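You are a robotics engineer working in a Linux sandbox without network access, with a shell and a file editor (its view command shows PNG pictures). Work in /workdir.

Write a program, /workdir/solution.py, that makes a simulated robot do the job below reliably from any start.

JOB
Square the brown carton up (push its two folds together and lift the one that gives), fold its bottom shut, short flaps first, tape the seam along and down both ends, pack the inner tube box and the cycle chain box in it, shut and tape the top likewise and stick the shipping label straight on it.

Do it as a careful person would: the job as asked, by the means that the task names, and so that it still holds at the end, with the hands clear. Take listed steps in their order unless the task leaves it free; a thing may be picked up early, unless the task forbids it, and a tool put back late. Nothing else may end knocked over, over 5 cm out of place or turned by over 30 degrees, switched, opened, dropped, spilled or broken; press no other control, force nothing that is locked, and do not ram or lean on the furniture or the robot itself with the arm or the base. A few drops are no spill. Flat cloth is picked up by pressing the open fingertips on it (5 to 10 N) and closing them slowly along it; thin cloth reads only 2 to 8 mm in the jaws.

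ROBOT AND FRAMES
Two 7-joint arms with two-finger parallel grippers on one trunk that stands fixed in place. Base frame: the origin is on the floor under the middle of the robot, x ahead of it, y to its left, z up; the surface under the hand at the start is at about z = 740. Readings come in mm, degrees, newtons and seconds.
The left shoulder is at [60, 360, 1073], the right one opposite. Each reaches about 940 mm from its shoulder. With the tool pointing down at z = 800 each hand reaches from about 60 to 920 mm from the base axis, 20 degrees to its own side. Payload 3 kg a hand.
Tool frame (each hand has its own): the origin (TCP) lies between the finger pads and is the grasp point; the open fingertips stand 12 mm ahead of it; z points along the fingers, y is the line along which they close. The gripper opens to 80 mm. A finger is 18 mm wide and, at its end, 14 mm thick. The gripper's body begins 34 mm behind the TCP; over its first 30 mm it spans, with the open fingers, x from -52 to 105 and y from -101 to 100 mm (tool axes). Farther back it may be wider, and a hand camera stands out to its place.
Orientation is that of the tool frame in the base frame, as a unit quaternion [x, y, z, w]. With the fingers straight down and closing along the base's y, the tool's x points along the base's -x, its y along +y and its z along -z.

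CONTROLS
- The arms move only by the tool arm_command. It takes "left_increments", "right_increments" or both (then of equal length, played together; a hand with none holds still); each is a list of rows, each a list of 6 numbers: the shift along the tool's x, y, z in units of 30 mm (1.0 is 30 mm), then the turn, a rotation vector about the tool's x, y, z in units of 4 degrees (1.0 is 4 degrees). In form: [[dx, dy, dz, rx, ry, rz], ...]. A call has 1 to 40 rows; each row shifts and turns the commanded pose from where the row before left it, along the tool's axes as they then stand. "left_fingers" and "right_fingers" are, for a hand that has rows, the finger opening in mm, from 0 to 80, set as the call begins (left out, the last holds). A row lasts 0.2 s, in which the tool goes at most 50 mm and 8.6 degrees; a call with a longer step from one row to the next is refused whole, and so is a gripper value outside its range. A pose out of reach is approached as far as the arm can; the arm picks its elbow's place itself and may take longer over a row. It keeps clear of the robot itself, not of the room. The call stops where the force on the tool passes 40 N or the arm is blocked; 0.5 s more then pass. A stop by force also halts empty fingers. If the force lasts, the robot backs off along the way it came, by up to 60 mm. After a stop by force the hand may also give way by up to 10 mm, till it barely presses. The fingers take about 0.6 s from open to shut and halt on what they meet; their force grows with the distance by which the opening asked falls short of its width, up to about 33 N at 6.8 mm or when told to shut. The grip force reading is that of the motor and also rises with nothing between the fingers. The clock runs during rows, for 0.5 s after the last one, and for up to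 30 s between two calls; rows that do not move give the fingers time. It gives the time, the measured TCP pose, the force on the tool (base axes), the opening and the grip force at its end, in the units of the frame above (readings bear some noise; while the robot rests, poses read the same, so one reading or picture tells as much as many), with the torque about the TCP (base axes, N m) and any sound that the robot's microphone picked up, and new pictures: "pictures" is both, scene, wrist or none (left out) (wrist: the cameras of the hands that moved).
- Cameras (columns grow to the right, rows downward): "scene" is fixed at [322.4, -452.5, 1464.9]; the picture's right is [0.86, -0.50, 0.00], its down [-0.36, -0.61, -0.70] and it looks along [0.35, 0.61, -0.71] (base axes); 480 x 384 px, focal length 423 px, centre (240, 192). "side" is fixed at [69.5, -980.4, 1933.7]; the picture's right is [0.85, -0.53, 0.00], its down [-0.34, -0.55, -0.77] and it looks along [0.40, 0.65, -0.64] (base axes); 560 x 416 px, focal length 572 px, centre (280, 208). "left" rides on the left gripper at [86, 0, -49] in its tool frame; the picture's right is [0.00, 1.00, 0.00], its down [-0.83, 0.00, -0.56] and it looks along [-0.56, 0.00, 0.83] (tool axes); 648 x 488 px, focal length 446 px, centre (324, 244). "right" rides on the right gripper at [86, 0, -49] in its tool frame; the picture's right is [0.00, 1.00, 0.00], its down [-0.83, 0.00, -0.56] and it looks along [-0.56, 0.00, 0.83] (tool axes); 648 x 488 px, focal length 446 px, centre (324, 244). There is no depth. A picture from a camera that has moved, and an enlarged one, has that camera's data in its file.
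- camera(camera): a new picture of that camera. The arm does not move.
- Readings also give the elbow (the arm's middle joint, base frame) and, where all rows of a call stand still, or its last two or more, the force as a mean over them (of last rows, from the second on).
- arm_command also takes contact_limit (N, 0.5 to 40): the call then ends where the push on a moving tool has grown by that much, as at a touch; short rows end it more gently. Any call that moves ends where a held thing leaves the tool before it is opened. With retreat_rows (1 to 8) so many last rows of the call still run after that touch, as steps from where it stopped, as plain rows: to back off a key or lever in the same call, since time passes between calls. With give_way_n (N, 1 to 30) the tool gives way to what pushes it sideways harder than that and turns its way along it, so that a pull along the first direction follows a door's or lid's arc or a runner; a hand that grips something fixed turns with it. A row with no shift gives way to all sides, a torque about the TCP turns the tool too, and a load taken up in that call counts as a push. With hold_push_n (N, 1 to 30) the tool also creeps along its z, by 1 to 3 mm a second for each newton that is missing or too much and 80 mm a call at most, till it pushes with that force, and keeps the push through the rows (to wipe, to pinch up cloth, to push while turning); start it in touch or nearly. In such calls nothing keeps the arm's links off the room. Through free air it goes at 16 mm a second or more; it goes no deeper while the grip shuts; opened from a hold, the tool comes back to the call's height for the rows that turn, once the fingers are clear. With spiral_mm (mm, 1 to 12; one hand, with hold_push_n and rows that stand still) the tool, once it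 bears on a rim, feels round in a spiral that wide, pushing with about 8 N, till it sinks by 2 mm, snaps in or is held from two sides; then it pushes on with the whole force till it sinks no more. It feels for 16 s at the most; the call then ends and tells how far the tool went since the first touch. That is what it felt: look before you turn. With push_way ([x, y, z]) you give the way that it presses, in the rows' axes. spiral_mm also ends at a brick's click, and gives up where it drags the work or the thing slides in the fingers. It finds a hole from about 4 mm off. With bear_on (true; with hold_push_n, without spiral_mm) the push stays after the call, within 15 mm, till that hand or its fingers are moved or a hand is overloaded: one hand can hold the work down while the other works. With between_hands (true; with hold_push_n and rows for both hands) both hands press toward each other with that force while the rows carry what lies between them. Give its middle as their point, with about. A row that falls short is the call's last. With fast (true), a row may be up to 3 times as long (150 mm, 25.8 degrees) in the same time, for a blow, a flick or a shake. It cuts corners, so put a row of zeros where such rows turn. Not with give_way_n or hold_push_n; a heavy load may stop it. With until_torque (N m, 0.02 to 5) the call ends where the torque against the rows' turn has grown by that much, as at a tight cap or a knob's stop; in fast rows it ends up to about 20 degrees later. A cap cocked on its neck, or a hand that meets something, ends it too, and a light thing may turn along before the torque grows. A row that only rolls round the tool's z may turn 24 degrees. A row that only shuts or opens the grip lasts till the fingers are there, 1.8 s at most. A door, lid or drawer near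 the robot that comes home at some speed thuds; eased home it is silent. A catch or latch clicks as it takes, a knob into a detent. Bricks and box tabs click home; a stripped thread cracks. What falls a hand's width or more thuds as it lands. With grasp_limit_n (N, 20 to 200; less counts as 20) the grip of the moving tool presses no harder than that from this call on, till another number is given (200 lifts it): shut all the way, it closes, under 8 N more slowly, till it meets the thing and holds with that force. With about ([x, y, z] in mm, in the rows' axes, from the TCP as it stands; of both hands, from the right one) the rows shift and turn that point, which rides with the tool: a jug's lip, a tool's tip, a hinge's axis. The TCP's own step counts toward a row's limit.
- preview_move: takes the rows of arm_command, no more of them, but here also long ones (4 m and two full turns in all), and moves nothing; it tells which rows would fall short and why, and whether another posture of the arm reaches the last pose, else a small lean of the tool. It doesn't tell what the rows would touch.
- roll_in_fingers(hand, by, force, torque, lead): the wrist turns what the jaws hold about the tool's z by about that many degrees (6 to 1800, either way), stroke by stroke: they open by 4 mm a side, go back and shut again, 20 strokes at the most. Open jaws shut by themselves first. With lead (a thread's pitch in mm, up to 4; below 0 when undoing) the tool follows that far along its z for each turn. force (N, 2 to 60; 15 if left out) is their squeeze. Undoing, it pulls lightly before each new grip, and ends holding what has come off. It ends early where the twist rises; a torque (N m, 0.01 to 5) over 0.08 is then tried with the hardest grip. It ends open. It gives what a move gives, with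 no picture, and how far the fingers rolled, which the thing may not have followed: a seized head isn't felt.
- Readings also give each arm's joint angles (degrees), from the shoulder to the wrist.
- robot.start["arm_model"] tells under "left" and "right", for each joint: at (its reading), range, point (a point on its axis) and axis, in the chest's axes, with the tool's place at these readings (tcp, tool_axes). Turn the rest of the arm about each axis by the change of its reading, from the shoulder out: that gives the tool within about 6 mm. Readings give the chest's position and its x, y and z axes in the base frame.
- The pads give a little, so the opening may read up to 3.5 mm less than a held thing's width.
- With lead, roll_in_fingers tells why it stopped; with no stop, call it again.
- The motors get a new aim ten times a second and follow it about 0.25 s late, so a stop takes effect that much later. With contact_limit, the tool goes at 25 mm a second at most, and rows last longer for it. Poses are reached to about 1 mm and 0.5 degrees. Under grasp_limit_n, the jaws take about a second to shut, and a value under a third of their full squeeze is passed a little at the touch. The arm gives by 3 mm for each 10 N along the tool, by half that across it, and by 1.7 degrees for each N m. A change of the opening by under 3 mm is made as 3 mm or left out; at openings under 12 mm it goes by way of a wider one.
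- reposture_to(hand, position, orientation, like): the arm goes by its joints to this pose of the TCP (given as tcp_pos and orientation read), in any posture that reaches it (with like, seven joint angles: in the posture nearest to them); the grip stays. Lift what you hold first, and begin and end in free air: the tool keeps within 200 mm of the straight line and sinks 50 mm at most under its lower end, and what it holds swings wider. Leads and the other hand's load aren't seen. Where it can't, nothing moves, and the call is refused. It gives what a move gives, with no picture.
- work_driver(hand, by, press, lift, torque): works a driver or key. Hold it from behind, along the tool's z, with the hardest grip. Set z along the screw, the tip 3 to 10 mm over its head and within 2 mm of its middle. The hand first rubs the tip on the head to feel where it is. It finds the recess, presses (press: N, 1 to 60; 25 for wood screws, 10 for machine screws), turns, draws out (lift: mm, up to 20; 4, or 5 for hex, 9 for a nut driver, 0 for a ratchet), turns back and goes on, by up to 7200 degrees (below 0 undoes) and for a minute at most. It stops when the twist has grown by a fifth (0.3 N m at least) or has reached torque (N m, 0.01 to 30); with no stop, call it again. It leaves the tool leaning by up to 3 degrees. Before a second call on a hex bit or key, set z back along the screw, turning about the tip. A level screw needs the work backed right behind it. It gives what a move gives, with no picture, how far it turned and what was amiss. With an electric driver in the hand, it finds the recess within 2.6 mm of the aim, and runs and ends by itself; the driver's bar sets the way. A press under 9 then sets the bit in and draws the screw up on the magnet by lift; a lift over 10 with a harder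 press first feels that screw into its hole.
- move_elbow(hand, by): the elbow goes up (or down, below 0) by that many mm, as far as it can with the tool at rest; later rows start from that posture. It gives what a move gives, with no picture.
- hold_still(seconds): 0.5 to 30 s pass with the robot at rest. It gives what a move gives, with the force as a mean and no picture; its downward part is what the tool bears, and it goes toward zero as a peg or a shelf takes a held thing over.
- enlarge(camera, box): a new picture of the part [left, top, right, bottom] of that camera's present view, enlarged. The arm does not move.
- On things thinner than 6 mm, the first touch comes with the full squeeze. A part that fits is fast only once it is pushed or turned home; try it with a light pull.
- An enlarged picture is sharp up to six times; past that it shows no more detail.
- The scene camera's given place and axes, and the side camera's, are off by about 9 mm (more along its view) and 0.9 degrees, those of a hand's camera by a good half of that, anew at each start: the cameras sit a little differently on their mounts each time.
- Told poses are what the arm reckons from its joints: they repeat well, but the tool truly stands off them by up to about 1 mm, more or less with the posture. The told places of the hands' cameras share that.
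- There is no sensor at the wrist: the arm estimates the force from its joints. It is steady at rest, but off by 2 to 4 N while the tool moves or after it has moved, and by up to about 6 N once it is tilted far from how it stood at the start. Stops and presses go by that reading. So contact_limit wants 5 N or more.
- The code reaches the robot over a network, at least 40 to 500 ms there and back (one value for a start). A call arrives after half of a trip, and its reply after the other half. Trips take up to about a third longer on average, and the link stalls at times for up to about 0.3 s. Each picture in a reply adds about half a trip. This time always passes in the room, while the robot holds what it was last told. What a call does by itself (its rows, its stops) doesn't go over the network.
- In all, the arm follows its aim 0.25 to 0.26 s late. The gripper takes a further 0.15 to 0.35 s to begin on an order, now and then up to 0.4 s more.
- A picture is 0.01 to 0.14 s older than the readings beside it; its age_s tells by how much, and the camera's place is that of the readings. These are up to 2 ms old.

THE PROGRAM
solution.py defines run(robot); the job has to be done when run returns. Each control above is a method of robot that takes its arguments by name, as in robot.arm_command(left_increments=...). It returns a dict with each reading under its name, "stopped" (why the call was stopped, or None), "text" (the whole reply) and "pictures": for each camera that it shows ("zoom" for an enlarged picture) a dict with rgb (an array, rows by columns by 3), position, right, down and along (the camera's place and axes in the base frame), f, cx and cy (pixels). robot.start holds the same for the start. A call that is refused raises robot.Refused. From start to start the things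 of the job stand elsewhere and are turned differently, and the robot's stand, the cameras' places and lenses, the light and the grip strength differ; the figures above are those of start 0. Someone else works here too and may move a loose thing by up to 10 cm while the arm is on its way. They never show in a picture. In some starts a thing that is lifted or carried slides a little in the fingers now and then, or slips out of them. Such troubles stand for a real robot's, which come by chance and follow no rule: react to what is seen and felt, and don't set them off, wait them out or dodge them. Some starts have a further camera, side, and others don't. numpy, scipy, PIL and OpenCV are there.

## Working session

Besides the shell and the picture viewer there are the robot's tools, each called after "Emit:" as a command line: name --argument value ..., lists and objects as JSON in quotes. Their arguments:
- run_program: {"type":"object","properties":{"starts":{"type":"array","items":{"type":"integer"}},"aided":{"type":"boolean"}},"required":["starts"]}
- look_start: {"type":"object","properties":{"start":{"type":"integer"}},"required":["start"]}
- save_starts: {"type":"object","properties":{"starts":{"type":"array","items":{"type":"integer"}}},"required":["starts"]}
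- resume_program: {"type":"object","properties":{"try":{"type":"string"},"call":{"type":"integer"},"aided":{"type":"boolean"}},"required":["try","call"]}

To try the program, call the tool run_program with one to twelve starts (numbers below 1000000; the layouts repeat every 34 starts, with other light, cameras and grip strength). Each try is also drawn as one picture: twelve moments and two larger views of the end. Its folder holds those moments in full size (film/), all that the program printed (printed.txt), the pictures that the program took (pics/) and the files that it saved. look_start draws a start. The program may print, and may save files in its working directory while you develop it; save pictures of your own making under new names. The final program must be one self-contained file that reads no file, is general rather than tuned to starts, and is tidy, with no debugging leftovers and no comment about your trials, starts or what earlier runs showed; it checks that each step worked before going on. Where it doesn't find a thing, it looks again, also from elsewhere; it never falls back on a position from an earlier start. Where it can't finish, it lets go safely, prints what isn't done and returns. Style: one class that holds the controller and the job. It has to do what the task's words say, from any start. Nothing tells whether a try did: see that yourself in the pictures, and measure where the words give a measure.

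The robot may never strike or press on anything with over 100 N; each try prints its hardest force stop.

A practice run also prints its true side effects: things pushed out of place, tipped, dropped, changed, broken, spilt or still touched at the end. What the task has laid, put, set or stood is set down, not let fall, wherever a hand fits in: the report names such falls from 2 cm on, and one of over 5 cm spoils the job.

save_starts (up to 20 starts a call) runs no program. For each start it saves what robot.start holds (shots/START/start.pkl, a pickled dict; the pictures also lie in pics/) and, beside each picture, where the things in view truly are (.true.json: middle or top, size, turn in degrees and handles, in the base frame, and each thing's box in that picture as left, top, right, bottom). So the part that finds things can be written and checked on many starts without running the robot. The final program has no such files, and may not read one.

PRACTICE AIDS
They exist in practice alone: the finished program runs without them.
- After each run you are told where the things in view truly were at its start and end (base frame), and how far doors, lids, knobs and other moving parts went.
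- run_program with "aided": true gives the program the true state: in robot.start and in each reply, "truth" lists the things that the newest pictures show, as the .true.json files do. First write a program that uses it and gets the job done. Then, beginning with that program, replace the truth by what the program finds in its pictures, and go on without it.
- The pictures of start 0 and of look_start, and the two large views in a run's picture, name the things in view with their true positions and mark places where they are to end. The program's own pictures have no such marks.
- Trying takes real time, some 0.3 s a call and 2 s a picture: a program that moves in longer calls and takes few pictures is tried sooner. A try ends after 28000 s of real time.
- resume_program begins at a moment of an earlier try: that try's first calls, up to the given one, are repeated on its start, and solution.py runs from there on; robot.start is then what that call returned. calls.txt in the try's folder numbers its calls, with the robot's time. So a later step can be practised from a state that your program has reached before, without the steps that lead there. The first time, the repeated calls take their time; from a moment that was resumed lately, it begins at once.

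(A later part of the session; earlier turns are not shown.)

```bash
cd /workdir && cat src/2_arm.py
```

```text
class CartonPacker:
    """The controller of both arms and the job."""

    def __init__(self, robot):
        self.robot = robot
        self.reading = robot.start
        self.arms = {hand: self.arm_model(robot.start, hand) for hand in HANDS}
        self.aim = {hand: self.tool(hand) for hand in HANDS}
        self.asked = dict.fromkeys(HANDS, 80.0)          # the openings last asked for
        self.strength = 20.0                             # the grip force, as far as it has shown
        self.load = dict.fromkeys(HANDS, NO_BALLS)
        self.busy = set()                                # hands that have to stay where they are
        self.mounts = dict.fromkeys(HANDS, np.eye(4))    # how each camera sits off its told place
        self.table_colour = {}
        self.room = {"table": np.array([[0, 0, 1, TABLE]])}
        self.edge = None                                 # the table's front edge, as a plane
        self.bench = None                                # the middle of the place to work at
        self.looks = dict(LOOKS)
        self.at = {}                                     # the things' poses
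        self.things = {}                                 # their convex solids
        self.doubted = np.eye(4)
        self.attitude, self.under, self.shear, self.flaps = "on its side", 0, 2.0, np.zeros(4)
        self.to_pack = list(GOODS)
        self.tape_laid = self.taped = self.labelled = False
        self.tries = 0                                   # at the present step
        self.gun_place = None                            # where the gun is to go back to
        self.label_grip = self.label_spot = None         # how the label is held, and where it was laid
        self.proven = {}                                 # postures that served each hand in each kind of script
        self.random = np.random.RandomState(0)

    # ------------------------------------------------------------------ readings and moves

    def tool(self, hand):
        pose = shift(self.reading[hand + "_tcp_pos"])
        pose[:3, :3] = Rotation.from_quat(self.reading[hand + "_orientation"]).as_matrix()
        return pose

    def joints(self, hand):
        return np.array(self.reading[hand + "_joint angles"], float)

    def opening(self, hand):
        return self.reading[hand + "_opening"]

    def note(self, reply):
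        self.reading = reply
        self.strength = max(self.strength, *(reply[hand + "_finger_force"] - 1 for hand in HANDS))
        if reply["stopped"]:
            self.aim = {hand: self.tool(hand) for hand in HANDS}
            for hand in HANDS:
                if "(%s hand): the held thing left" % hand in reply["stopped"]:
                    self.asked[hand] = max(self.asked[hand], 12)
                    self.busy, self.load[hand] = self.busy - {hand}, NO_BALLS
        return reply["stopped"]

    def move(self, step=30.0, turn=6.0, fingers=None, rest=0, touch=None, wary=False, squeeze=None, grip=None,
             **ways):
        """Run through way points, `step` mm and `turn` degrees a row at the most.

        With `touch` the move may end at a push of that force, and a `wary` one fails at a light
        push. With `squeeze` both hands press toward each other. `grip` is the fingers' force from now on."""
        fingers = fingers or {}
        self.asked.update(fingers)
        hands = [hand for hand in HANDS if hand in ways or hand in fingers]
        way = dense(side_by_side(ways, {hand: self.aim[hand] for hand in hands}), step, turn)
        way = np.concatenate([way] + [way[-1:]] * rest)
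        for first in range(0, len(way) - 1, 40):
            part = way[first:first + 41]
            order = {hand + "_fingers": float(width) for hand, width in fingers.items()}
            if touch or wary:
                order["contact_limit"] = float(touch or 12)
            if grip:
                order["grasp_limit_n"] = float(grip)
            if squeeze:
                order.update(hold_push_n=float(squeeze), between_hands=True)
            for i, hand in enumerate(hands):
                rows = inverse(part[:-1, i]) @ part[1:, i]
                turns = Rotation.from_matrix(rows[:, :3, :3]).as_rotvec(degrees=True)
                order[hand + "_increments"] = np.hstack([rows[:, :3, 3] / 30, turns / 4]).tolist()
                self.aim[hand] = part[-1, i]
            stopped = self.note(self.robot.arm_command(**order))
            if stopped and touch and "as was asked" in stopped:
                return
            if stopped or "out of reach" in self.reading["text"]:
                self.aim.update({hand: self.tool(hand) for hand in hands})
                raise RuntimeError("a move fell short: %s" % (stopped or "out of reach"))

    def holds(self, hand):
        return self.asked[hand] == 0 and self.opening(hand) > 1.2

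    def push(self, hand, force, way, before):
        """Nudge a hand along `way` till it pushes with `force` more than in the reading `before`, or
        till its jaws give; returns the shift. A push across the gun is told best by its leverage."""
        lever = np.cross(self.tool(hand)[:3, :3] @ carried(inverse(GUN_GRASP), ROLLER), way) / 1000
        gauge, scale, stiffness = "_contact_force", way, 2.2
        if self.load[hand] is GUN_BALLS and abs(way[2]) < 0.5:
            gauge, scale, stiffness = "_ft_torque", lever / (lever @ lever), 1.0
        start, gone = self.aim[hand], 0.0
        for _ in range(6):
            missing = force - np.subtract(before[hand + gauge], self.reading[hand + gauge]) @ scale
            pried = self.holds(hand) and self.opening(hand) > before[hand + "_opening"] + 0.25
            if abs(missing) < 1.3 + force / 10 or (missing > 0 and (pried or gone >= 14)):
                break
            gone += np.clip(missing / stiffness, -4, 4)
            self.move(step=4, **{hand: [shift(gone * way) @ start]})
        return shift(gone * way)

    def play(self, script):
        """Run a script. A step with "push" ends at that force, and the hand's later steps are
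        shifted to suit. A step with "holds" has to leave something in that hand."""
        offsets = dict.fromkeys(HANDS, np.eye(4))
        try:
            for step in script:
                step = {key: [offsets[key] @ pose for pose in value] if key in HANDS else value
                        for key, value in step.items()}
                force, holder = step.pop("push", None), step.pop("holds", None)
                hand = "left" if "left" in step else "right"
                way, before = [self.aim[hand], *step.get(hand, ())], self.reading
                self.move(**step)
                if force:
                    offsets[hand] = self.push(hand, force, unit((way[-1] - way[-2])[:3, 3]), before) @ offsets[hand]
                if holder and not self.holds(holder):
                    raise RuntimeError("the %s hand is empty" % holder)
        except RuntimeError:
            self.back_off([hand for hand in HANDS if any(hand in step for step in script)])
            raise

    def back_off(self, hands):
        """After a mishap, set down what the hands hold (but for gun and label) and draw them clear."""
        def go(hand, way, **how):
            try:
                self.move(step=8, rest=3, **how, **{hand: [shift(way) @ self.tool(hand)]})
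            except RuntimeError as trouble:
                print("While backing off, %s" % trouble)

        for hand in hands:
            if not self.holds(hand):
                self.load[hand] = NO_BALLS
        for hand in [hand for hand in hands if self.load[hand] is NO_BALLS and hand not in self.busy]:
            if self.holds(hand):
                go(hand, (TABLE - self.tool(hand)[2, 3]) * Z, touch=8)
                go(hand, 0 * Z, fingers={hand: np.clip(self.opening(hand) + 14, 40, 80)})
                go(hand, -70 * self.tool(hand)[:3, 2])
            else:
                go(hand, 12 * Z - 55 * self.tool(hand)[:3, 2], fingers={hand: max(self.asked[hand], 20)})
        for hand in hands:
            go(hand, 100 * Z)

    def wait(self, seconds):
        self.note(self.robot.hold_still(seconds=seconds))

    # ------------------------------------------------------------------ the arms' model

    @staticmethod
    def arm_model(start, hand):
        told, chest = start["arm_model"][hand], np.array(start["chest position"])
        axes = unit(np.array(told["axis"], float))
        low, high = np.array(told["range"], float).T
        tool = shift(told["tcp"] + chest)
        tool[:3, :3] = Rotation.from_matrix(np.array(told["tool_axes"]).T).as_matrix()
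        seeds = low + (high - low) * (0.1 + 0.8 * np.random.RandomState(1).rand(64, 7))
        seeds = seeds * vec(0.6, 0.5, 0.6, 0, 1, 0.5, 1) + vec(0, 10, 0, 120, 0, 25, 0)
        return dict(at=np.array(told["at"]), low=low, high=high, points=told["point"] + chest,
                    axes=axes, cross=np.array([np.cross(np.eye(3), a) for a in axes]),
                    tool=tool, seeds=seeds)

    def forward(self, hand, q):
        """Tool poses, joint points and joint axes for rows of joint angles."""
        arm = self.arms[hand]
        angle = np.radians(q - arm["at"])[..., None, None]
        turns = np.eye(3) + np.sin(angle) * arm["cross"] + (1 - np.cos(angle)) * (arm["cross"] @ arm["cross"])
        points, axes = np.empty((2, len(q), 7, 3))
        points[:, 0], axes[:, 0], turn = arm["points"][0], arm["axes"][0], turns[:, 0]
        for j in range(1, 7):
            points[:, j] = points[:, j - 1] + turn @ (arm["points"][j] - arm["points"][j - 1])
            axes[:, j] = turn @ arm["axes"][j]
            turn = turn @ turns[:, j]
        tool = np.tile(np.eye(4), (len(q), 1, 1))
        tool[:, :3, :3] = turn @ arm["tool"][:3, :3]
        tool[:, :3, 3] = points[:, 6] + turn @ (arm["tool"][:3, 3] - arm["points"][6])
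        return tool, points, axes

    def solve(self, hand, target, q, rounds):
        """Least joint moves toward `target`, as the controller makes them, and what is left."""
        arm = self.arms[hand]
        for i in range(rounds + 1):
            tool, points, axes = self.forward(hand, q)
            off = target[..., :3, :3] @ np.swapaxes(tool[:, :3, :3], 1, 2)
            turn = (off - np.swapaxes(off, 1, 2))[:, [2, 0, 1], [1, 2, 0]] / 2
            turn = unit(turn) * np.arctan2(norm(turn), (np.einsum("nii->n", off) - 1) / 2)[:, None]
            miss = np.hstack([(target[..., :3, 3] - tool[:, :3, 3]) / 300, turn])
            if i == rounds:
                return q, norm(miss) * 300
            jacobian = np.concatenate([np.cross(axes, tool[:, None, :3, 3] - points) / 300, axes], 2)
            change = (jacobian @ np.linalg.solve(
                np.swapaxes(jacobian, 1, 2) @ jacobian + 1e-3 * np.eye(6), miss[..., None]))[..., 0]
            change /= np.maximum(1, 2 * np.abs(change).max(1))[:, None]
            q = np.clip(q + np.degrees(change), arm["low"], arm["high"])

    def hand_balls(self, hand):
        return np.vstack([HAND_BALLS, self.load[hand]])

    def balls(self, hand, q):
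        """Centres and radii of balls that fill the arm (first) and the hand with its load."""
        tool, points, axes = self.forward(hand, q)
        shoulder, upper, elbow, wrist = (points[:, j] for j in (1, 2, 3, 5))
        fore = wrist - axes[:, 4] * np.sum((wrist - elbow) * axes[:, 4], 1)[:, None]
        fork = 0.35 * fore + 0.65 * wrist
        arm = [shoulder + 70 * axes[:, 1], shoulder - 70 * axes[:, 1], shoulder - 150 * Z,
               0.55 * shoulder + 0.45 * upper, 0.2 * shoulder + 0.8 * upper,
               elbow + 50 * axes[:, 3], elbow - 50 * axes[:, 3], 0.72 * fore + 0.28 * wrist,
               0.5 * (fore + wrist), fork + 60 * axes[:, 5], fork - 60 * axes[:, 5],
               wrist + 72 * axes[:, 5], wrist - 72 * axes[:, 5], wrist]
        held = self.hand_balls(hand)
        return np.concatenate([np.stack(arm, 1), carried(tool, held[:, :3])], 1), np.r_[ARM_RADII, held[:, 3]]

    @staticmethod
    def gap(centres, radii, solids):
        """How far balls keep from convex solids, over the last axis of balls."""
        gaps = np.full(centres.shape[:-2], 200.0)
        for planes in solids:
            outside = (centres @ planes[:, :3].T - planes[:, 3]).max(-1)
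            gaps = np.minimum(gaps, (outside - radii).min(-1))
        return gaps

    @staticmethod
    def apart(one, two):
        """The gaps between all balls of one set and all of another."""
        squares = (np.sum(one[0] ** 2, -1)[..., None] + np.sum(two[0] ** 2, -1)[..., None, :]
                   - 2 * one[0] @ np.swapaxes(two[0], -1, -2))
        return np.sqrt(np.maximum(squares, 0)) - one[1][:, None] - two[1]

    def own_gap(self, centres, radii):
        """The gap of an arm to the room, of its hand to its own links and of its wrist to its shoulder."""
        def some(first, last):
            return centres[..., first:last, :], radii[first:last]

        links = len(ARM_RADII)
        return np.minimum.reduce([self.gap(*some(3, links), self.room.values()),
                                  self.apart(some(0, 9), some(links + 3, None)).min((-1, -2)) + 15,
                                  self.apart(some(0, 3), some(9, links + 3)).min((-1, -2)) - 8])

    def solids(self, ignore=()):
        return ([planes for name, planes in self.room.items() if name not in ignore]
                + [planes for name, solids in self.things.items() if name not in ignore for planes in solids])

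    # ------------------------------------------------------------------ planning

    def follow(self, hand, ways, q, solids, avoid):
        """The joint path along each way from a posture at its start, and the path's least margin."""
        arm, path, score = self.arms[hand], [], np.full(len(q), 20.0)
        for k in range(ways.shape[1]):
            before = q
            q, miss = self.solve(hand, ways[:, k], q, 3)
            centres, radii = self.balls(hand, q)
            gap = np.minimum.reduce([self.own_gap(centres, radii), self.apart((centres, radii), avoid).min((1, 2)),
                                     self.gap(centres[:, WRIST], radii[WRIST], solids)])
            score = np.minimum.reduce([
                score, np.minimum(q - arm["low"], arm["high"] - q).min(1), q[:, 3] - 35, gap / 2,
                (45 - np.abs(q - before).max(1)) / 1.5, 30 - 10 * miss])
            path.append(q)
        return np.stack(path, 1), score

    def postures(self, hand, ways, width, ignore, avoid, hints=()):
        """For each way, the best few joint paths along it, as (score, path), the best first."""
        held, solids, length = self.hand_balls(hand), self.solids(ignore), max(map(len, ways))
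        ways = np.array([np.concatenate([w] + [w[-1:]] * (length - len(w))) for w in ways])
        tips, worked_on = finger_balls(width), ("table", "carton") if self.taped else ("table",)
        room = np.minimum(
            self.gap(carried(ways, held[:, :3]), held[:, 3], solids),
            self.gap(carried(ways, tips[:, :3]), tips[:, 3], self.solids((*ignore, *worked_on))) + 5).min(1) / 2
        free, usable = hand not in self.busy, np.flatnonzero(room > -6)
        seeds = [*hints, *self.arms[hand]["seeds"][:max(15, 500 // max(len(usable), 1))]]
        seeds = [self.joints(hand)] + free * seeds
        starts, found = list(itertools.product(usable, seeds)), [[] for _ in ways]
        for _ in range(1 + free):
            if not starts:
                break
            index, q = map(np.array, zip(*starts))
            q, miss = self.solve(hand, ways[index, 0], q, 24)
            index = index[miss < 1]
            paths, scores = self.follow(hand, ways[index], q[miss < 1], solids, avoid)
            scores = np.minimum(scores, room[index])
            awkward = (norm(paths[:, 0] - self.joints(hand)) / 100
                       + np.maximum(0, np.abs(paths[:, 0, [0, 2]]) - 85).sum(1) / 15)
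            for i, score, path in zip(index, scores - awkward * np.clip(scores / 12, 0.1, 1), paths):
                found[i].append((score, path))
            found = list(map(self.best_few, found))
            starts = [(i, path[0] + 18 * self.random.randn(7)) for i, paths in enumerate(found)
                      for score, path in paths[:2] * 4 if -30 < score and paths[0][0] < min(room[i] - 2, 12)]
        return found

    @staticmethod
    def best_few(paths):
        kept = []
        for score, path in sorted(paths, key=lambda entry: -entry[0]):
            if len(kept) < 5 and all(np.abs(path[0] - other[0]).max() > 12 for _, other in kept):
                kept.append((score, path))
        return kept

    def rate(self, scripts, ignore=(), avoid=None):
        """For each script a score (above 0: it can be played) and the hands' joint paths."""
        lines = [timeline(script) for script in scripts]
        found = [{} for _ in lines]
        for hand in HANDS:
            users = [i for i, line in enumerate(lines) if hand in line]
            if not users:
                continue
            keep_off = avoid or (self.arms[OTHER[hand]]["points"][:1], vec(170))
            if OTHER[hand] in self.busy and OTHER[hand] not in lines[users[0]]:
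                keep_off = self.standing(OTHER[hand])
            widths = [step["fingers"][hand] for step in scripts[users[0]] if hand in step.get("fingers", ())]
            ways = [lines[i][hand] for i in users]
            width, hints = max(widths, default=self.opening(hand)), self.proven.get((hand, len(scripts[0])), ())
            for i, paths in zip(users, self.postures(hand, ways, width, ignore, keep_off, hints)):
                found[i][hand] = [(score, path[:len(lines[i][hand])]) for score, path in paths]
        rated = [self.best_pair(paths) for paths in found]
        for score, paths in sorted(rated, key=lambda entry: entry[0])[-3:]:
            for hand in paths if score > -2 else ():
                kind = hand, len(scripts[0])
                self.proven[kind] = [paths[hand][0], *self.proven.get(kind, ())][:5]
        return rated

    def best_pair(self, paths):
        best, links = (-99.0, None), len(ARM_RADII) + 3
        for choice in itertools.product(*paths.values()):
            score = min(s for s, _ in choice) + 0.02 * sum(s for s, _ in choice)
            chosen = {hand: path for hand, (_, path) in zip(paths, choice)}
            if len(chosen) == 2 and score > max(best[0], -10):
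                gaps = self.apart(*(self.balls(hand, path) for hand, path in chosen.items()))
                gaps[:, links:, links:] += 25
                score = min(score, gaps.min() / 2 + 0.05 * score)
            if score > best[0]:
                best = score, chosen
        return best

    def standing(self, hand):
        centres, radii = self.balls(hand, self.joints(hand)[None])
        return centres[0], radii

    def prepare(self, what, scripts, costs=0.0, ignore=()):
        """Choose among scripts, bring the hands to the start of the best and return its number."""
        for attempt in range(2):
            rated = self.rate(scripts, ignore)
            scores = np.array([score for score, _ in rated])
            order = [i for i in np.argsort(costs - scores + 1000 * (scores < 0)) if scores[i] > -2]
            for i in order[:4]:
                if self.bring(rated[i][1]):
                    return i
            if not order or attempt:
                raise RuntimeError("the arms find no way to " + what)
            for hand in sorted(set(HANDS) - self.busy):
                self.park(hand)

    def bring(self, paths):
        """Bring hands to the first postures of their paths, and an idle arm out of their way."""
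        for hand, path in paths.items():
            idle = OTHER[hand]
            if idle not in paths and idle not in self.busy:
                centres, radii = self.balls(hand, path)
                swept = centres.reshape(-1, 3), np.tile(radii, len(path))
                if self.apart(swept, self.standing(idle)).min() < 40:
                    self.park(idle, swept)
        waiting = {hand: path[0] for hand, path in paths.items()}
        for attempt in range(3):
            for hand in list(waiting) * 2:
                if hand in waiting and self.travel(hand, waiting[hand]):
                    del waiting[hand]
            if not waiting:
                return True
            blocker = OTHER[list(waiting)[attempt % len(waiting)]]
            if blocker not in self.busy and attempt < 2:
                self.park(blocker)
                if blocker in paths:
                    waiting[blocker] = paths[blocker][0]
        return False

    def park(self, hand, avoid=None):
        """Put a hand high up on its own side."""
        side = 1 if hand == "left" else -1
        spots = list(itertools.product((280, 420), (150, 300, 450, 600), (1120, 1270)))
        rated = self.rate([[{hand: [lean(vec(x, side * y, z), -X, 0)]}] for x, y, z in spots], avoid=avoid)
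        order = np.argsort([-score - (min(y, 450) + z - x) / 100 for (score, _), (x, y, z) in zip(rated, spots)])
        return any(rated[i][0] > 0 and self.travel(hand, rated[i][1][hand][0]) for i in order[:5])

    def route(self, hand, goal):
        """Postures to go through by straight joint moves, clear of everything; None if none."""
        arm, start = self.arms[hand], self.joints(hand)
        solids, other = self.solids(), self.standing(OTHER[hand])
        held = np.vstack([self.hand_balls(hand), finger_balls(self.opening(hand))])

        def gaps(q):
            centres, radii = self.balls(hand, q)
            ends = carried(self.forward(hand, q)[0], held[:, :3])
            return np.column_stack([
                self.own_gap(centres, radii), self.gap(centres[:, WRIST], radii[WRIST], solids),
                self.gap(ends, held[:, 3], solids), self.apart((centres, radii), other).min((1, 2))])

        at_start, at_goal = gaps(np.array([start, goal]))

        def clear(q):
            need = np.minimum(at_start + 0.3 * np.abs(q - start).max(1)[:, None],
                              at_goal + 0.3 * np.abs(q - goal).max(1)[:, None])
            return (gaps(q) > np.minimum(need - 4, 25)).all(1)

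        def free(a, b):
            return clear(np.linspace(a, b, int(np.abs(b - a).max() / 2.5) + 2)).all()

        if at_goal[3] < -3:
            return None
        if free(start, goal):
            return [start, goal]
        ends = np.array([start, goal])
        raised = [self.solve(hand, shift(up * Z) @ self.forward(hand, ends)[0], ends, 8)[0] for up in (70, 150, 260)]
        line = np.linspace(*raised[-1], 300)
        stops = np.vstack([*raised, line[::30], line + self.random.randn(300, 7) * self.random.uniform(5, 40, (300, 1))])
        stops = np.clip(stops, arm["low"] + 6, arm["high"] - 6)
        stops = np.vstack([ends, stops[clear(stops)]])
        lengths, checked = norm(stops[:, None] - stops) + 15, set()
        for _ in range(500):
            before, chain = dijkstra(lengths, indices=1, return_predecessors=True)[1], [0]
            while before[chain[-1]] >= 0:
                chain.append(before[chain[-1]])
            if chain[-1] != 1:
                break
            for i, j in zip(chain, chain[1:]):
                if (i, j) not in checked and not free(stops[i], stops[j]):
                    lengths[i, j] = lengths[j, i] = 0
                    break
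                checked.add((i, j))
            else:
                return list(stops[chain])
        return None

    def travel(self, hand, goal):
        """Go to a posture through free air; False if there is no way."""
        if np.abs(goal - self.joints(hand)).max() < 0.3:
            return True
        stops = self.route(hand, goal)
        if stops is None:
            return False
        legs = list(zip(stops, stops[1:]))
        # Long legs are run fast, which would turn the gun in a weak grip.
        longest = 50 if self.load[hand] is GUN_BALLS and self.strength < 31 else np.inf
        while legs:
            a, b = legs.pop(0)
            tools = self.forward(hand, np.linspace(a, b, 9))[0]
            line = tools[:, :3, 3]
            if (norm(line - np.linspace(line[0], line[-1], 9)).max() > 90 or np.abs(b - a).max() > 100
                    or line[:, 2].min() < min(line[0, 2], line[-1, 2]) - 25 or norm(line[-1] - line[0]) > longest):
                legs[:0] = [(a, (a + b) / 2), ((a + b) / 2, b)]
                continue
            try:
                stopped = self.note(self.robot.reposture_to(
                    hand=hand, position=line[-1].tolist(), like=b.tolist(),
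                    orientation=Rotation.from_matrix(tools[-1, :3, :3]).as_quat().tolist()))
            except self.robot.Refused:
                return False
            self.aim[hand] = self.tool(hand)
            if stopped:
                raise RuntimeError("a move through the air was stopped: " + stopped)
        return True
```

```bash
cd /workdir && cat src/3_eyes.py
```

```text
    # ------------------------------------------------------------------ pictures

    def snap(self, hand):
        """A new picture of a hand's camera, each pixel sorted by its kind of colour."""
        self.wait(0.5)
        picture = self.robot.camera(camera=hand)["pictures"][hand]
        rgb = cv2.GaussianBlur(picture["rgb"].astype(np.float32), (0, 0), 0.8) + 4
        tint = np.log(rgb[..., ::2] / rgb[..., 1:2])
        green = (tint < -0.09).all(-1) & (rgb[..., 1] > 40)
        if green.mean() > 0.15 or hand not in self.table_colour:
            self.table_colour[hand] = np.median(rgb[green], 0) if green.any() else vec(100, 122, 100)
        table = self.table_colour[hand].astype(np.float32)
        kinds = norm(tint[..., None, :] - np.log(table[::2] / table[1]) - TINTS).argmin(-1).astype(np.uint8)
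        by_orange = cv2.dilate(np.uint8(kinds == KINDS.index("orange")), np.ones((7, 7))) > 0
        kinds[by_orange & (kinds == KINDS.index("card"))] = KINDS.index("orange")
        light = rgb[..., 1] / table[1]
        kinds[(light < 0.15) | ((kinds == KINDS.index("white")) & (light < 0.9))] = KINDS.index("dark")
        view = dict(hand=hand, kinds=kinds, light=light, redness=tint[..., 0] - tint[..., 1], f=picture["f"],
                    centre=vec(picture["cx"], picture["cy"]) - 0.5,
                    camera=frame(picture["position"], picture["along"], picture["right"]))
        in_the_way = [self.standing(OTHER[hand])]
        for side in HANDS:
            fingers = finger_balls(self.opening(side) - 5)
            in_the_way.append((carried(self.tool(side), fingers[:, :3]), fingers[:, 3] + 5))
        centres, radii = map(np.concatenate, zip(*in_the_way))
        depths = carried(inverse(view["camera"]), centres)[:, 2]
        for at, depth, radius in zip(self.project(view, centres), depths, radii):
            if depth > radius and norm(at) < 3000:
                cv2.circle(kinds, tuple(map(int, at)), int(1.2 * view["f"] * radius / depth), HIDDEN, -1)
        kinds[:3] = kinds[-3:] = kinds[:, :3] = kinds[:, -3:] = HIDDEN
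        return view

    def look(self, target, reach, count=2, slants=(0, -15), headings=range(0, 360, 30)):
        """Pictures of a point from well apart, taken about `reach` away and if possible past the carton."""
        views, used, waiting, busy = [], [], [], self.busy
        carton = self.things.get("carton", ())
        outside = self.gap(target[None], 0, carton) > 20
        for hand in [hand for hand in HANDS if hand not in busy] * 3:
            if len(used) == count:
                break
            if hand in waiting:
                views += [self.snap(one) for one in waiting]
                waiting, self.busy = [], busy
            options = [(a, slant) for a in headings for slant in slants
                       if all(abs(wrap(a - b)) > 65 - 10 * len(used) for b in used)]
            eyes = np.array([place(*target[:2], a, target[2]) @ spin(Y, slant) @ lean(
                reach * vec(-sind(31), 0, cosd(31)), -X, 0) for a, slant in options])
            rated = self.rate([[{hand: [eye @ shift(-CAMERA)]}] for eye in eyes])
            sight = self.gap(np.linspace(target, eyes[:, :3, 3], 20, axis=1), 0, carton)
            scores = np.minimum([score for score, _ in rated], np.where(outside & (sight < 10), 1.5, np.inf))
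            for i in np.argsort(self.random.rand(len(scores)) - scores)[:3]:
                if scores[i] > 1 and self.bring(rated[i][1]):
                    used.append(options[i][0])
                    waiting.append(hand)
                    self.busy = busy | set(waiting)
                    break
        self.busy = busy
        if not used and not busy:
            raise RuntimeError("the arms find no way to look there")
        return views + [self.snap(hand) for hand in waiting + [*busy]]

    def project(self, view, points, mount=None):
        local = carried(inverse(view["camera"] @ (self.mounts[view["hand"]] if mount is None else mount)), points)
        return view["f"] * local[..., :2] / np.maximum(local[..., 2:], 1) + view["centre"]

    @staticmethod
    def pixels(image, at):
        at = np.clip(at + 0.5, 0, vec(*image.shape[1::-1]) - 1).astype(np.int32)
        return image[at[..., 1], at[..., 0]]

    def silhouette(self, view, parts):
        shape = np.zeros_like(view["kinds"])
        for part in np.clip(self.project(view, parts), -3000, 3000):
            cv2.fillConvexPoly(shape, cv2.convexHull(np.round(16 * part).astype(np.int32)), 1, shift=4)
        return shape > 0

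    def match(self, views, marks, poses):
        """How well the pictures show the marks' colours (1 at best) for a thing at each pose."""
        total = np.zeros(len(poses))
        for points, colours in marks:
            cloud = carried(poses, points)
            kinds = np.array([self.pixels(view["kinds"], self.project(view, cloud)) for view in views])
            seen = (kinds != HIDDEN).sum((0, 2))
            total += worth(colours, -0.4)[kinds].sum((0, 2)) / np.maximum(seen + 0.1 * len(points), 0.7 * len(points))
        return total / len(marks)

    def search(self, views, marks, near, radius, turn):
        """The pose on the table, within so far of `near`, at which the marks match best, and how well."""
        def grid(poses, radius, step, turn, angle):
            moves = patch((-radius, -radius, 0), (radius, radius, 0), step)
            poses = np.array([pose @ spin(Z, a) for pose in poses for a in np.arange(-turn, turn + 1, angle)])
            poses = np.repeat(poses[None], len(moves), 0)
            poses[..., :3, 3] += moves[:, None]
            return poses.reshape(-1, 4, 4)

        def best(poses, marks, count):
            scores = np.concatenate([self.match(views, marks, poses[i:i + 2000]) for i in range(0, len(poses), 2000)])
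            scores -= (norm((poses - near)[:, :3, 3]) + 60 * norm((poses - near)[:, :3, 0])) / 20000
            order = np.argsort(-scores)[:count]
            return poses[order], scores[order]

        poses, points = grid([near], radius, 14, turn, 12), np.vstack([points for points, _ in marks])
        poses = poses[(poses[:, :3, 3] @ self.edge[:3] > self.edge[3]) & (self.gap(carried(
            poses, corners(points.min(0), points.max(0))[::2]), 0, (self.room["left"], self.room["back"])) > -60)]
        if not len(poses):
            return near, -1.0
        few = [(points[::len(points) // 12 + 1], colours) for points, colours in marks]
        poses, scores = best(grid(best(best(poses, few, 1500)[0], marks, 20)[0], 8, 4, 6, 3), marks, 1)
        return poses[0], scores[0]

    def edges(self, view, parts, colours, reach):
        """Points on the outline of parts (each between two corners) for which the picture has an edge
        within `reach` pixels, where it has it, and how many points of the outline are in sight."""
        flat, pairs = np.clip(self.project(view, parts), -3000, 3000), []
        for i, part in enumerate(flat.astype(np.float32)):
            hull = cv2.convexHull(part, returnPoints=False)[:, 0]
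            for a, b in zip(hull, np.roll(hull, -1)):
                count = min(int(norm(part[a] - part[b]) / 7), 60)
                pairs += [(i * len(part) + a, i * len(part) + b, (k + 0.5) / count) for k in range(count)]
        shape = self.silhouette(view, parts)
        one, two, share = np.reshape(pairs, (-1, 3)).T
        one, two, flat, parts = one.astype(int), two.astype(int), flat.reshape(-1, 2), parts.reshape(-1, 3)
        at = self.project(view, parts[one] + share[:, None] * (parts[two] - parts[one]))
        outward = unit(flat[two] - flat[one]) @ np.array([[0, -1], [1, 0]])
        kinds = self.pixels(view["kinds"], at[:, None] + np.arange(-reach - 3.5, reach + 4)[:, None] * outward[:, None])
        in_sight = (~self.pixels(shape, at + 2 * outward) & ~self.pixels(shape, at + 5 * outward)
                    & (kinds[:, reach:reach + 8] != HIDDEN).all(1))
        drop = sliding_window_view(worth(colours, -0.7)[kinds], 8, 1) @ np.repeat([1, -1], 4) / 8
        drop -= np.abs(np.arange(-reach, reach + 1)) / (12 * reach)
        found = in_sight & (drop.max(1) > 0.6)
        seen = at + (drop.argmax(1) - reach)[:, None] * outward
        return [v[found] for v in (one, two, share[:, None], outward, seen)], in_sight.sum()

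    def fit(self, views, model, colours, pose, numbers=(), play=(), calibrate=False):
        """Lay the outline that `model` gives for some numbers on the pictures' edges.

        Gives the pose, the numbers (each may stray by about its `play`) and the share of the outline
        that lies on an edge. With `calibrate` each camera is also turned about its fingertips to suit."""
        def unpack(x):
            turns = zip(HANDS, x[4 + len(play):].reshape(-1, 3))
            turned = {hand: spin(turn, norm(turn), NEAR_TIPS) @ first[hand] for hand, turn in turns}
            return pose @ place(*x[:3], 0), numbers + x[4:4 + len(play)], turned or first

        def misses(x):
            at, shape, mounts = unpack(x)
            points = carried(at, model(*shape)).reshape(-1, 3)
            return np.concatenate([
                np.sum((self.project(view, points[one] + share * (points[two] - points[one]), mounts[view["hand"]])
                        - seen) * outward, 1) + x[3] for view, ((one, two, share, outward, seen), _) in zip(views, found)])

        spread = np.r_[30, 30, 10, 0.3, play, [0.3] * 6 * calibrate]
        numbers, first, x = np.array(numbers, float), self.mounts, np.zeros(len(spread))
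        for reach in (16, 12, 8, 5, 4, 3):
            at, shape, self.mounts = unpack(x)
            found = [self.edges(view, carried(at, model(*shape)), colours, reach) for view in views]
            miss, step = misses(x), np.zeros(len(x))
            slopes = np.column_stack([(misses(x + d) - miss) * 100 for d in np.diag(spread) / 100])
            for scale in (reach, reach / 2, reach / 3, reach / 3):
                weighted = slopes.T / (1 + ((miss + slopes @ step) / scale) ** 2)
                step = -np.linalg.solve(weighted @ slopes + np.eye(len(x)), weighted @ miss + x / spread)
            x = x + step * spread
        at, shape, self.mounts = unpack(x)
        return at, shape, np.sum(np.abs(misses(x)) < 2.5) / max(sum(count for _, count in found), 20)

    # ------------------------------------------------------------------ finding things

    def survey(self):
        """Look all round from above, find the room and the things, and calibrate both cameras."""
        views, arm, flat = [], self.arms["right"], ("on its side", 2)
        self.bench = self.tool("right")[:3, 3] * vec(1, 1, 0) + TABLE * Z
        self.move(right=[shift(Z * (TABLE + 440 - self.tool("right")[2, 3])) @ self.aim["right"]])
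        for place_to_look in (vec(-40, 120, 480), vec(-40, -160, 480), vec(0, 0, 400), None):
            q = self.joints("right")
            recent = [self.snap("right") for q[6] in np.linspace(arm["high"][6] - 14, arm["low"][6] + 14, 6)
                      if self.travel("right", q)]
            views += recent
            self.place_cameras(views)
            if self.find_room(views):
                self.find_all(recent)
                self.at["carton"] = shift(self.bench)
                if self.find_carton(recent, [(*flat, 400, 96)]) > 0.1:
                    recent += self.look(self.at["carton"][:3, 3], 490, 4)
                    self.place_cameras(recent)
                    self.expect(self.at["carton"], shear=2.0, flaps=np.zeros(4))
                    if self.fit(recent, self.carton, CARD, self.at["carton"], calibrate=True)[2] > 0.7:
                        self.find_room(views)
                        if self.find_all(recent) and self.find_carton(recent, [(*flat, 28, 12)]) > 0.7:
                            self.bench = self.at["carton"][:3, 3]
                            return
            if place_to_look is not None:
                self.prepare("look round", [[{"right": [lean(self.bench + place_to_look, -X, 0)]}]])
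        missing = [name for name in LOOKS if name not in self.at]
        raise RuntimeError("the survey does not find the " + ", ".join(missing or ["flat carton"]))

    def place_cameras(self, views):
        """Shift each camera's place to suit its own open fingertips, which stay dark in all its pictures."""
        for hand, view in {view["hand"]: view for view in views}.items():
            band = np.max([view["light"][330:] for view in views if view["hand"] == hand], 0)
            dark = cv2.morphologyEx(np.uint8(band < np.median(band) / 2), cv2.MORPH_OPEN, np.ones((7, 7)))
            blobs = [blob for blob in cv2.connectedComponentsWithStats(dark)[2][1:].tolist() if blob[4] > 2500]
            if len(blobs) == 2 and abs(blobs[0][1] - blobs[1][1]) < 12:
                (left, top, width, *_), (right, other_top, *_) = sorted(blobs)
                x, y = (vec(left + width + right - 1, top + other_top + 659) / 2 - view["centre"]) / view["f"]
                nearer = FAR_TIPS[2] - 82 * view["f"] / (right - left - width)
                self.mounts[hand] = shift(vec(
                    x * (nearer - FAR_TIPS[2]), NEAR_TIPS[1] + y * (nearer - NEAR_TIPS[2]), nearer))

    def find_room(self, views):
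        """The table's front edge, and walls along its left and far edges."""
        ground = patch((0, -900, TABLE), (1500, 900, TABLE), 4).reshape(376, -1, 3)
        kinds = np.array([self.pixels(view["kinds"], self.project(view, ground)) for view in views])
        green = (kinds == KINDS.index("table")).any(0).astype(np.uint8)
        _, blobs, sizes, _ = cv2.connectedComponentsWithStats(cv2.morphologyEx(green, cv2.MORPH_OPEN, np.ones((7, 7))))
        top = ground[np.isin(blobs, 1 + np.flatnonzero(sizes[1:, cv2.CC_STAT_AREA] > 1000))]
        if len(top) < 5000:
            return False
        yaws = np.arange(-70, 70, 0.25)
        depths = np.sort([top @ vec(cosd(a), sind(a), 0) for a in yaws])
        ahead, left = spin(Z, yaws[np.argmin(depths[:, 1200] - depths[:, 40])])[:3, :2].T
        self.edge = np.r_[ahead, np.percentile(top @ ahead, 0.2) - 2]
        self.room["back"] = np.r_[-ahead, -np.percentile(top @ ahead, 99.8)][None]
        self.room["left"] = np.r_[-left, -np.percentile(top @ left, 99.8)][None]
        return True

    def find_all(self, views):
        near = frame(self.bench, Z, self.edge[:3])
        found = [self.find(name, views, near, 560) for name in LOOKS if name != "leaflet"]
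        if self.find("leaflet", views, near @ shift(280 * X), 300, 36):
            sheet = block(self.at["leaflet"] @ spin(Y, 35), (-3, -215, 0), (300, 215, 325))
            self.room["leaflet"] = np.vstack([sheet[[1, 3, 4]], [[0, 0, 1, TABLE + 270]]])
        return all(found)

    def past_carton(self, view):
        """The picture, with the carton counting as hiding what may lie behind it."""
        if "carton" not in self.things:
            return view
        card = np.isin(view["kinds"], [KINDS.index("card"), KINDS.index("dark")])
        card &= self.silhouette(view, carried(self.at["carton"], self.carton()))
        return dict(view, kinds=np.where(card, HIDDEN, view["kinds"]))

    def find(self, name, views, near, radius, turn=180):
        views, found = list(map(self.past_carton, views)), []
        for looks in GOODS.get(name, [self.looks[name]]):
            pose, score = self.search(views, looks["marks"], near, radius, turn)
            if score > 0.55:
                fitted, _, share = self.fit(views, lambda: looks["outline"], looks["colours"], pose)
                found.append((share + score / 2 - 0.1 * len(found), looks, fitted if share > 0.45 else pose))
        if found:
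            _, self.looks[name], pose = max(found, key=lambda entry: entry[0])
            self.mark(name, pose)
        return bool(found)

    def mark(self, name, pose):
        self.at[name] = pose
        self.things[name] = [block(pose, low, high) for low, high in self.looks[name]["boxes"]]

    def see(self, name):
        """Find a thing anew from close by, searching more and more of the table if it is gone."""
        def found(reach, radius):
            return self.find(name, self.look(carried(self.at[name], 40 * Z), reach), self.at[name], radius)

        if not found(340, 120):
            if not (found(480, 220) or found(560, 560)
                    or self.find(name, self.look(self.bench, 560, 4, (-15,)), self.at[name], 560)):
                raise RuntimeError("the %s is not found" % name)
            found(340, 42)
        return self.at[name]

    def carton(self):
        return carton_parts(self.attitude, self.under, self.shear, *self.flaps)

    def expect(self, pose, **state):
        """Take note of how the carton rests."""
        vars(self).update(state)
        self.at["carton"] = pose
        points = self.carton().reshape(-1, 3)
        self.things["carton"] = [block(pose, points.min(0), points.max(0))]

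    def find_carton(self, views, guesses):
        """Take the guess (attitude, shear, how far moved and turned at most) that explains the pictures
        best; gives how well it fits."""
        def cover(pose, numbers):
            parts = carried(pose, model(*numbers))
            return sum(worth(CARD, -1)[view["kinds"][self.silhouette(view, parts)]].sum() for view in views)

        results = []
        for attitude, shear, radius, turn in guesses:
            model = functools.partial(carton_parts, attitude, self.under)
            numbers, loose = np.r_[shear, self.flaps], attitude == "standing" and not self.taped
            play = np.r_[np.clip(shear / 15, 0.5, 5), np.full(4, 3.0 if loose else 0.5)]
            pose = self.search(views, [(scatter(model(*numbers), 30), CARD)], self.at["carton"], radius, turn)[0]
            pose, numbers, share = self.fit(views, model, CARD, pose, numbers, play)
            if loose:
                for i in range(1, 5):
                    tries = np.tile(numbers, (9, 1))
                    tries[1:, i] = np.arange(-15, 91, 15)
                    numbers = max(tries, key=lambda t: cover(pose, t) - 12 * abs(t[i] - numbers[i]))
                pose, numbers, share = self.fit(views, model, CARD, pose, numbers, play)
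            results.append((cover(pose, numbers), share, attitude, pose, numbers))
        _, share, attitude, pose, numbers = max(results, key=lambda result: result[0])
        if attitude in ("standing", "on its head") and abs(wrap(heading(pose) - 40)) > 90:
            pose, numbers = pose @ spin(Z, 180), numbers[[0, 2, 1, 4, 3]]
        if numbers[0] < 15 and self.slot_light(views, pose @ spin(Z, 180)) < self.slot_light(views, pose):
            pose = pose @ spin(Z, 180)
        self.expect(pose, attitude=attitude, shear=numbers[0], flaps=numbers[1:])
        return share

    def slot_light(self, views, pose):
        """How bright it is where the flat carton's upper layer would have its slots."""
        along = np.r_[np.arange(-110, -50, 6), np.arange(56, 116, 6)]
        points = carried(pose, np.array([[(x, y, 11) for x in np.arange(-44, -26, 1.5)] for y in along]))
        darkest = []
        for view in views:
            at = self.project(view, points)
            seen = (self.pixels(view["kinds"], at) != HIDDEN).all(1)
            light = self.pixels(view["light"], at)[seen]
            darkest += list(light.min(1) / light.max(1))
        return np.mean(darkest or [1])

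    def see_carton(self):
        """Look at the carton, first for the way it should rest now and then for any other."""
        expected = dict(pose=self.at["carton"], attitude=self.attitude, shear=self.shear, flaps=self.flaps)
        may_be_upturned = self.under and (self.attitude != "standing" or min(self.flaps) < 45)
        others = [(attitude, 90) for attitude in ATTITUDES if may_be_upturned or attitude != "on its head"]
        if not self.under:
            others += [("on its side", shear) for shear in (2, 25, 45, 68)]
        for reach, fair in ((490, 0.62), (540, 0.55), (600, 0.5)):
            views = self.look(carried(self.at["carton"], self.carton().mean((0, 1))), reach)
            self.follow_others(views)
            likely = [(self.attitude, self.shear, 112, 36)]
            for guesses, enough in ((likely, 0.75), (likely + [(*other, reach / 2, 180) for other in others], fair)):
                if self.find_carton(views, guesses) > enough:
                    return
                self.expect(**expected)
        if not self.busy:
            raise RuntimeError("the carton is not made out")

    def follow_others(self, views):
        """Look for things that the pictures show to have left their places."""
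        for name in self.things.keys() - {"carton"}:
            if self.match(views, self.looks[name]["marks"], self.at[name][None])[0] < -0.2:
                self.find(name, views, self.at[name], 126)

    def handle_angle(self):
        """The angle of the gun's handle in the jaws: it shows the wider, the nearer it is to the camera."""
        view, rows = self.snap("right"), np.arange(180, 310, 10)
        widths = np.maximum((view["kinds"][rows] == KINDS.index("red")).sum(1), 1)
        points = 20.5 * (np.outer(rows - view["centre"][1], Y) + view["f"] * Z) / widths[:, None]
        x, _, z = carried(inverse(self.tool("right")) @ view["camera"] @ self.mounts["right"], points).T
        return np.median(np.degrees(np.arctan2(-z, x) - np.arcsin(8 / np.maximum(np.hypot(x, z), 8))))

    def in_place(self, name, hands):
        """Whether a thing is still where it was seen, judged from where the hands hover."""
        pose, looks = self.at[name], self.looks.get(name)
        parts, colours = (looks["outline"], looks["colours"]) if looks else (self.carton(), CARD)
        found = [self.edges(self.snap(hand), carried(pose, parts), colours, 10) for hand in hands]
        on_edge, in_sight = np.sum([(len(points[0]), count) for points, count in found], 0)
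        if on_edge > 0.55 * (in_sight - 10) or distance(pose, self.doubted) < 8:
            return True
        self.doubted = pose
        return False
```

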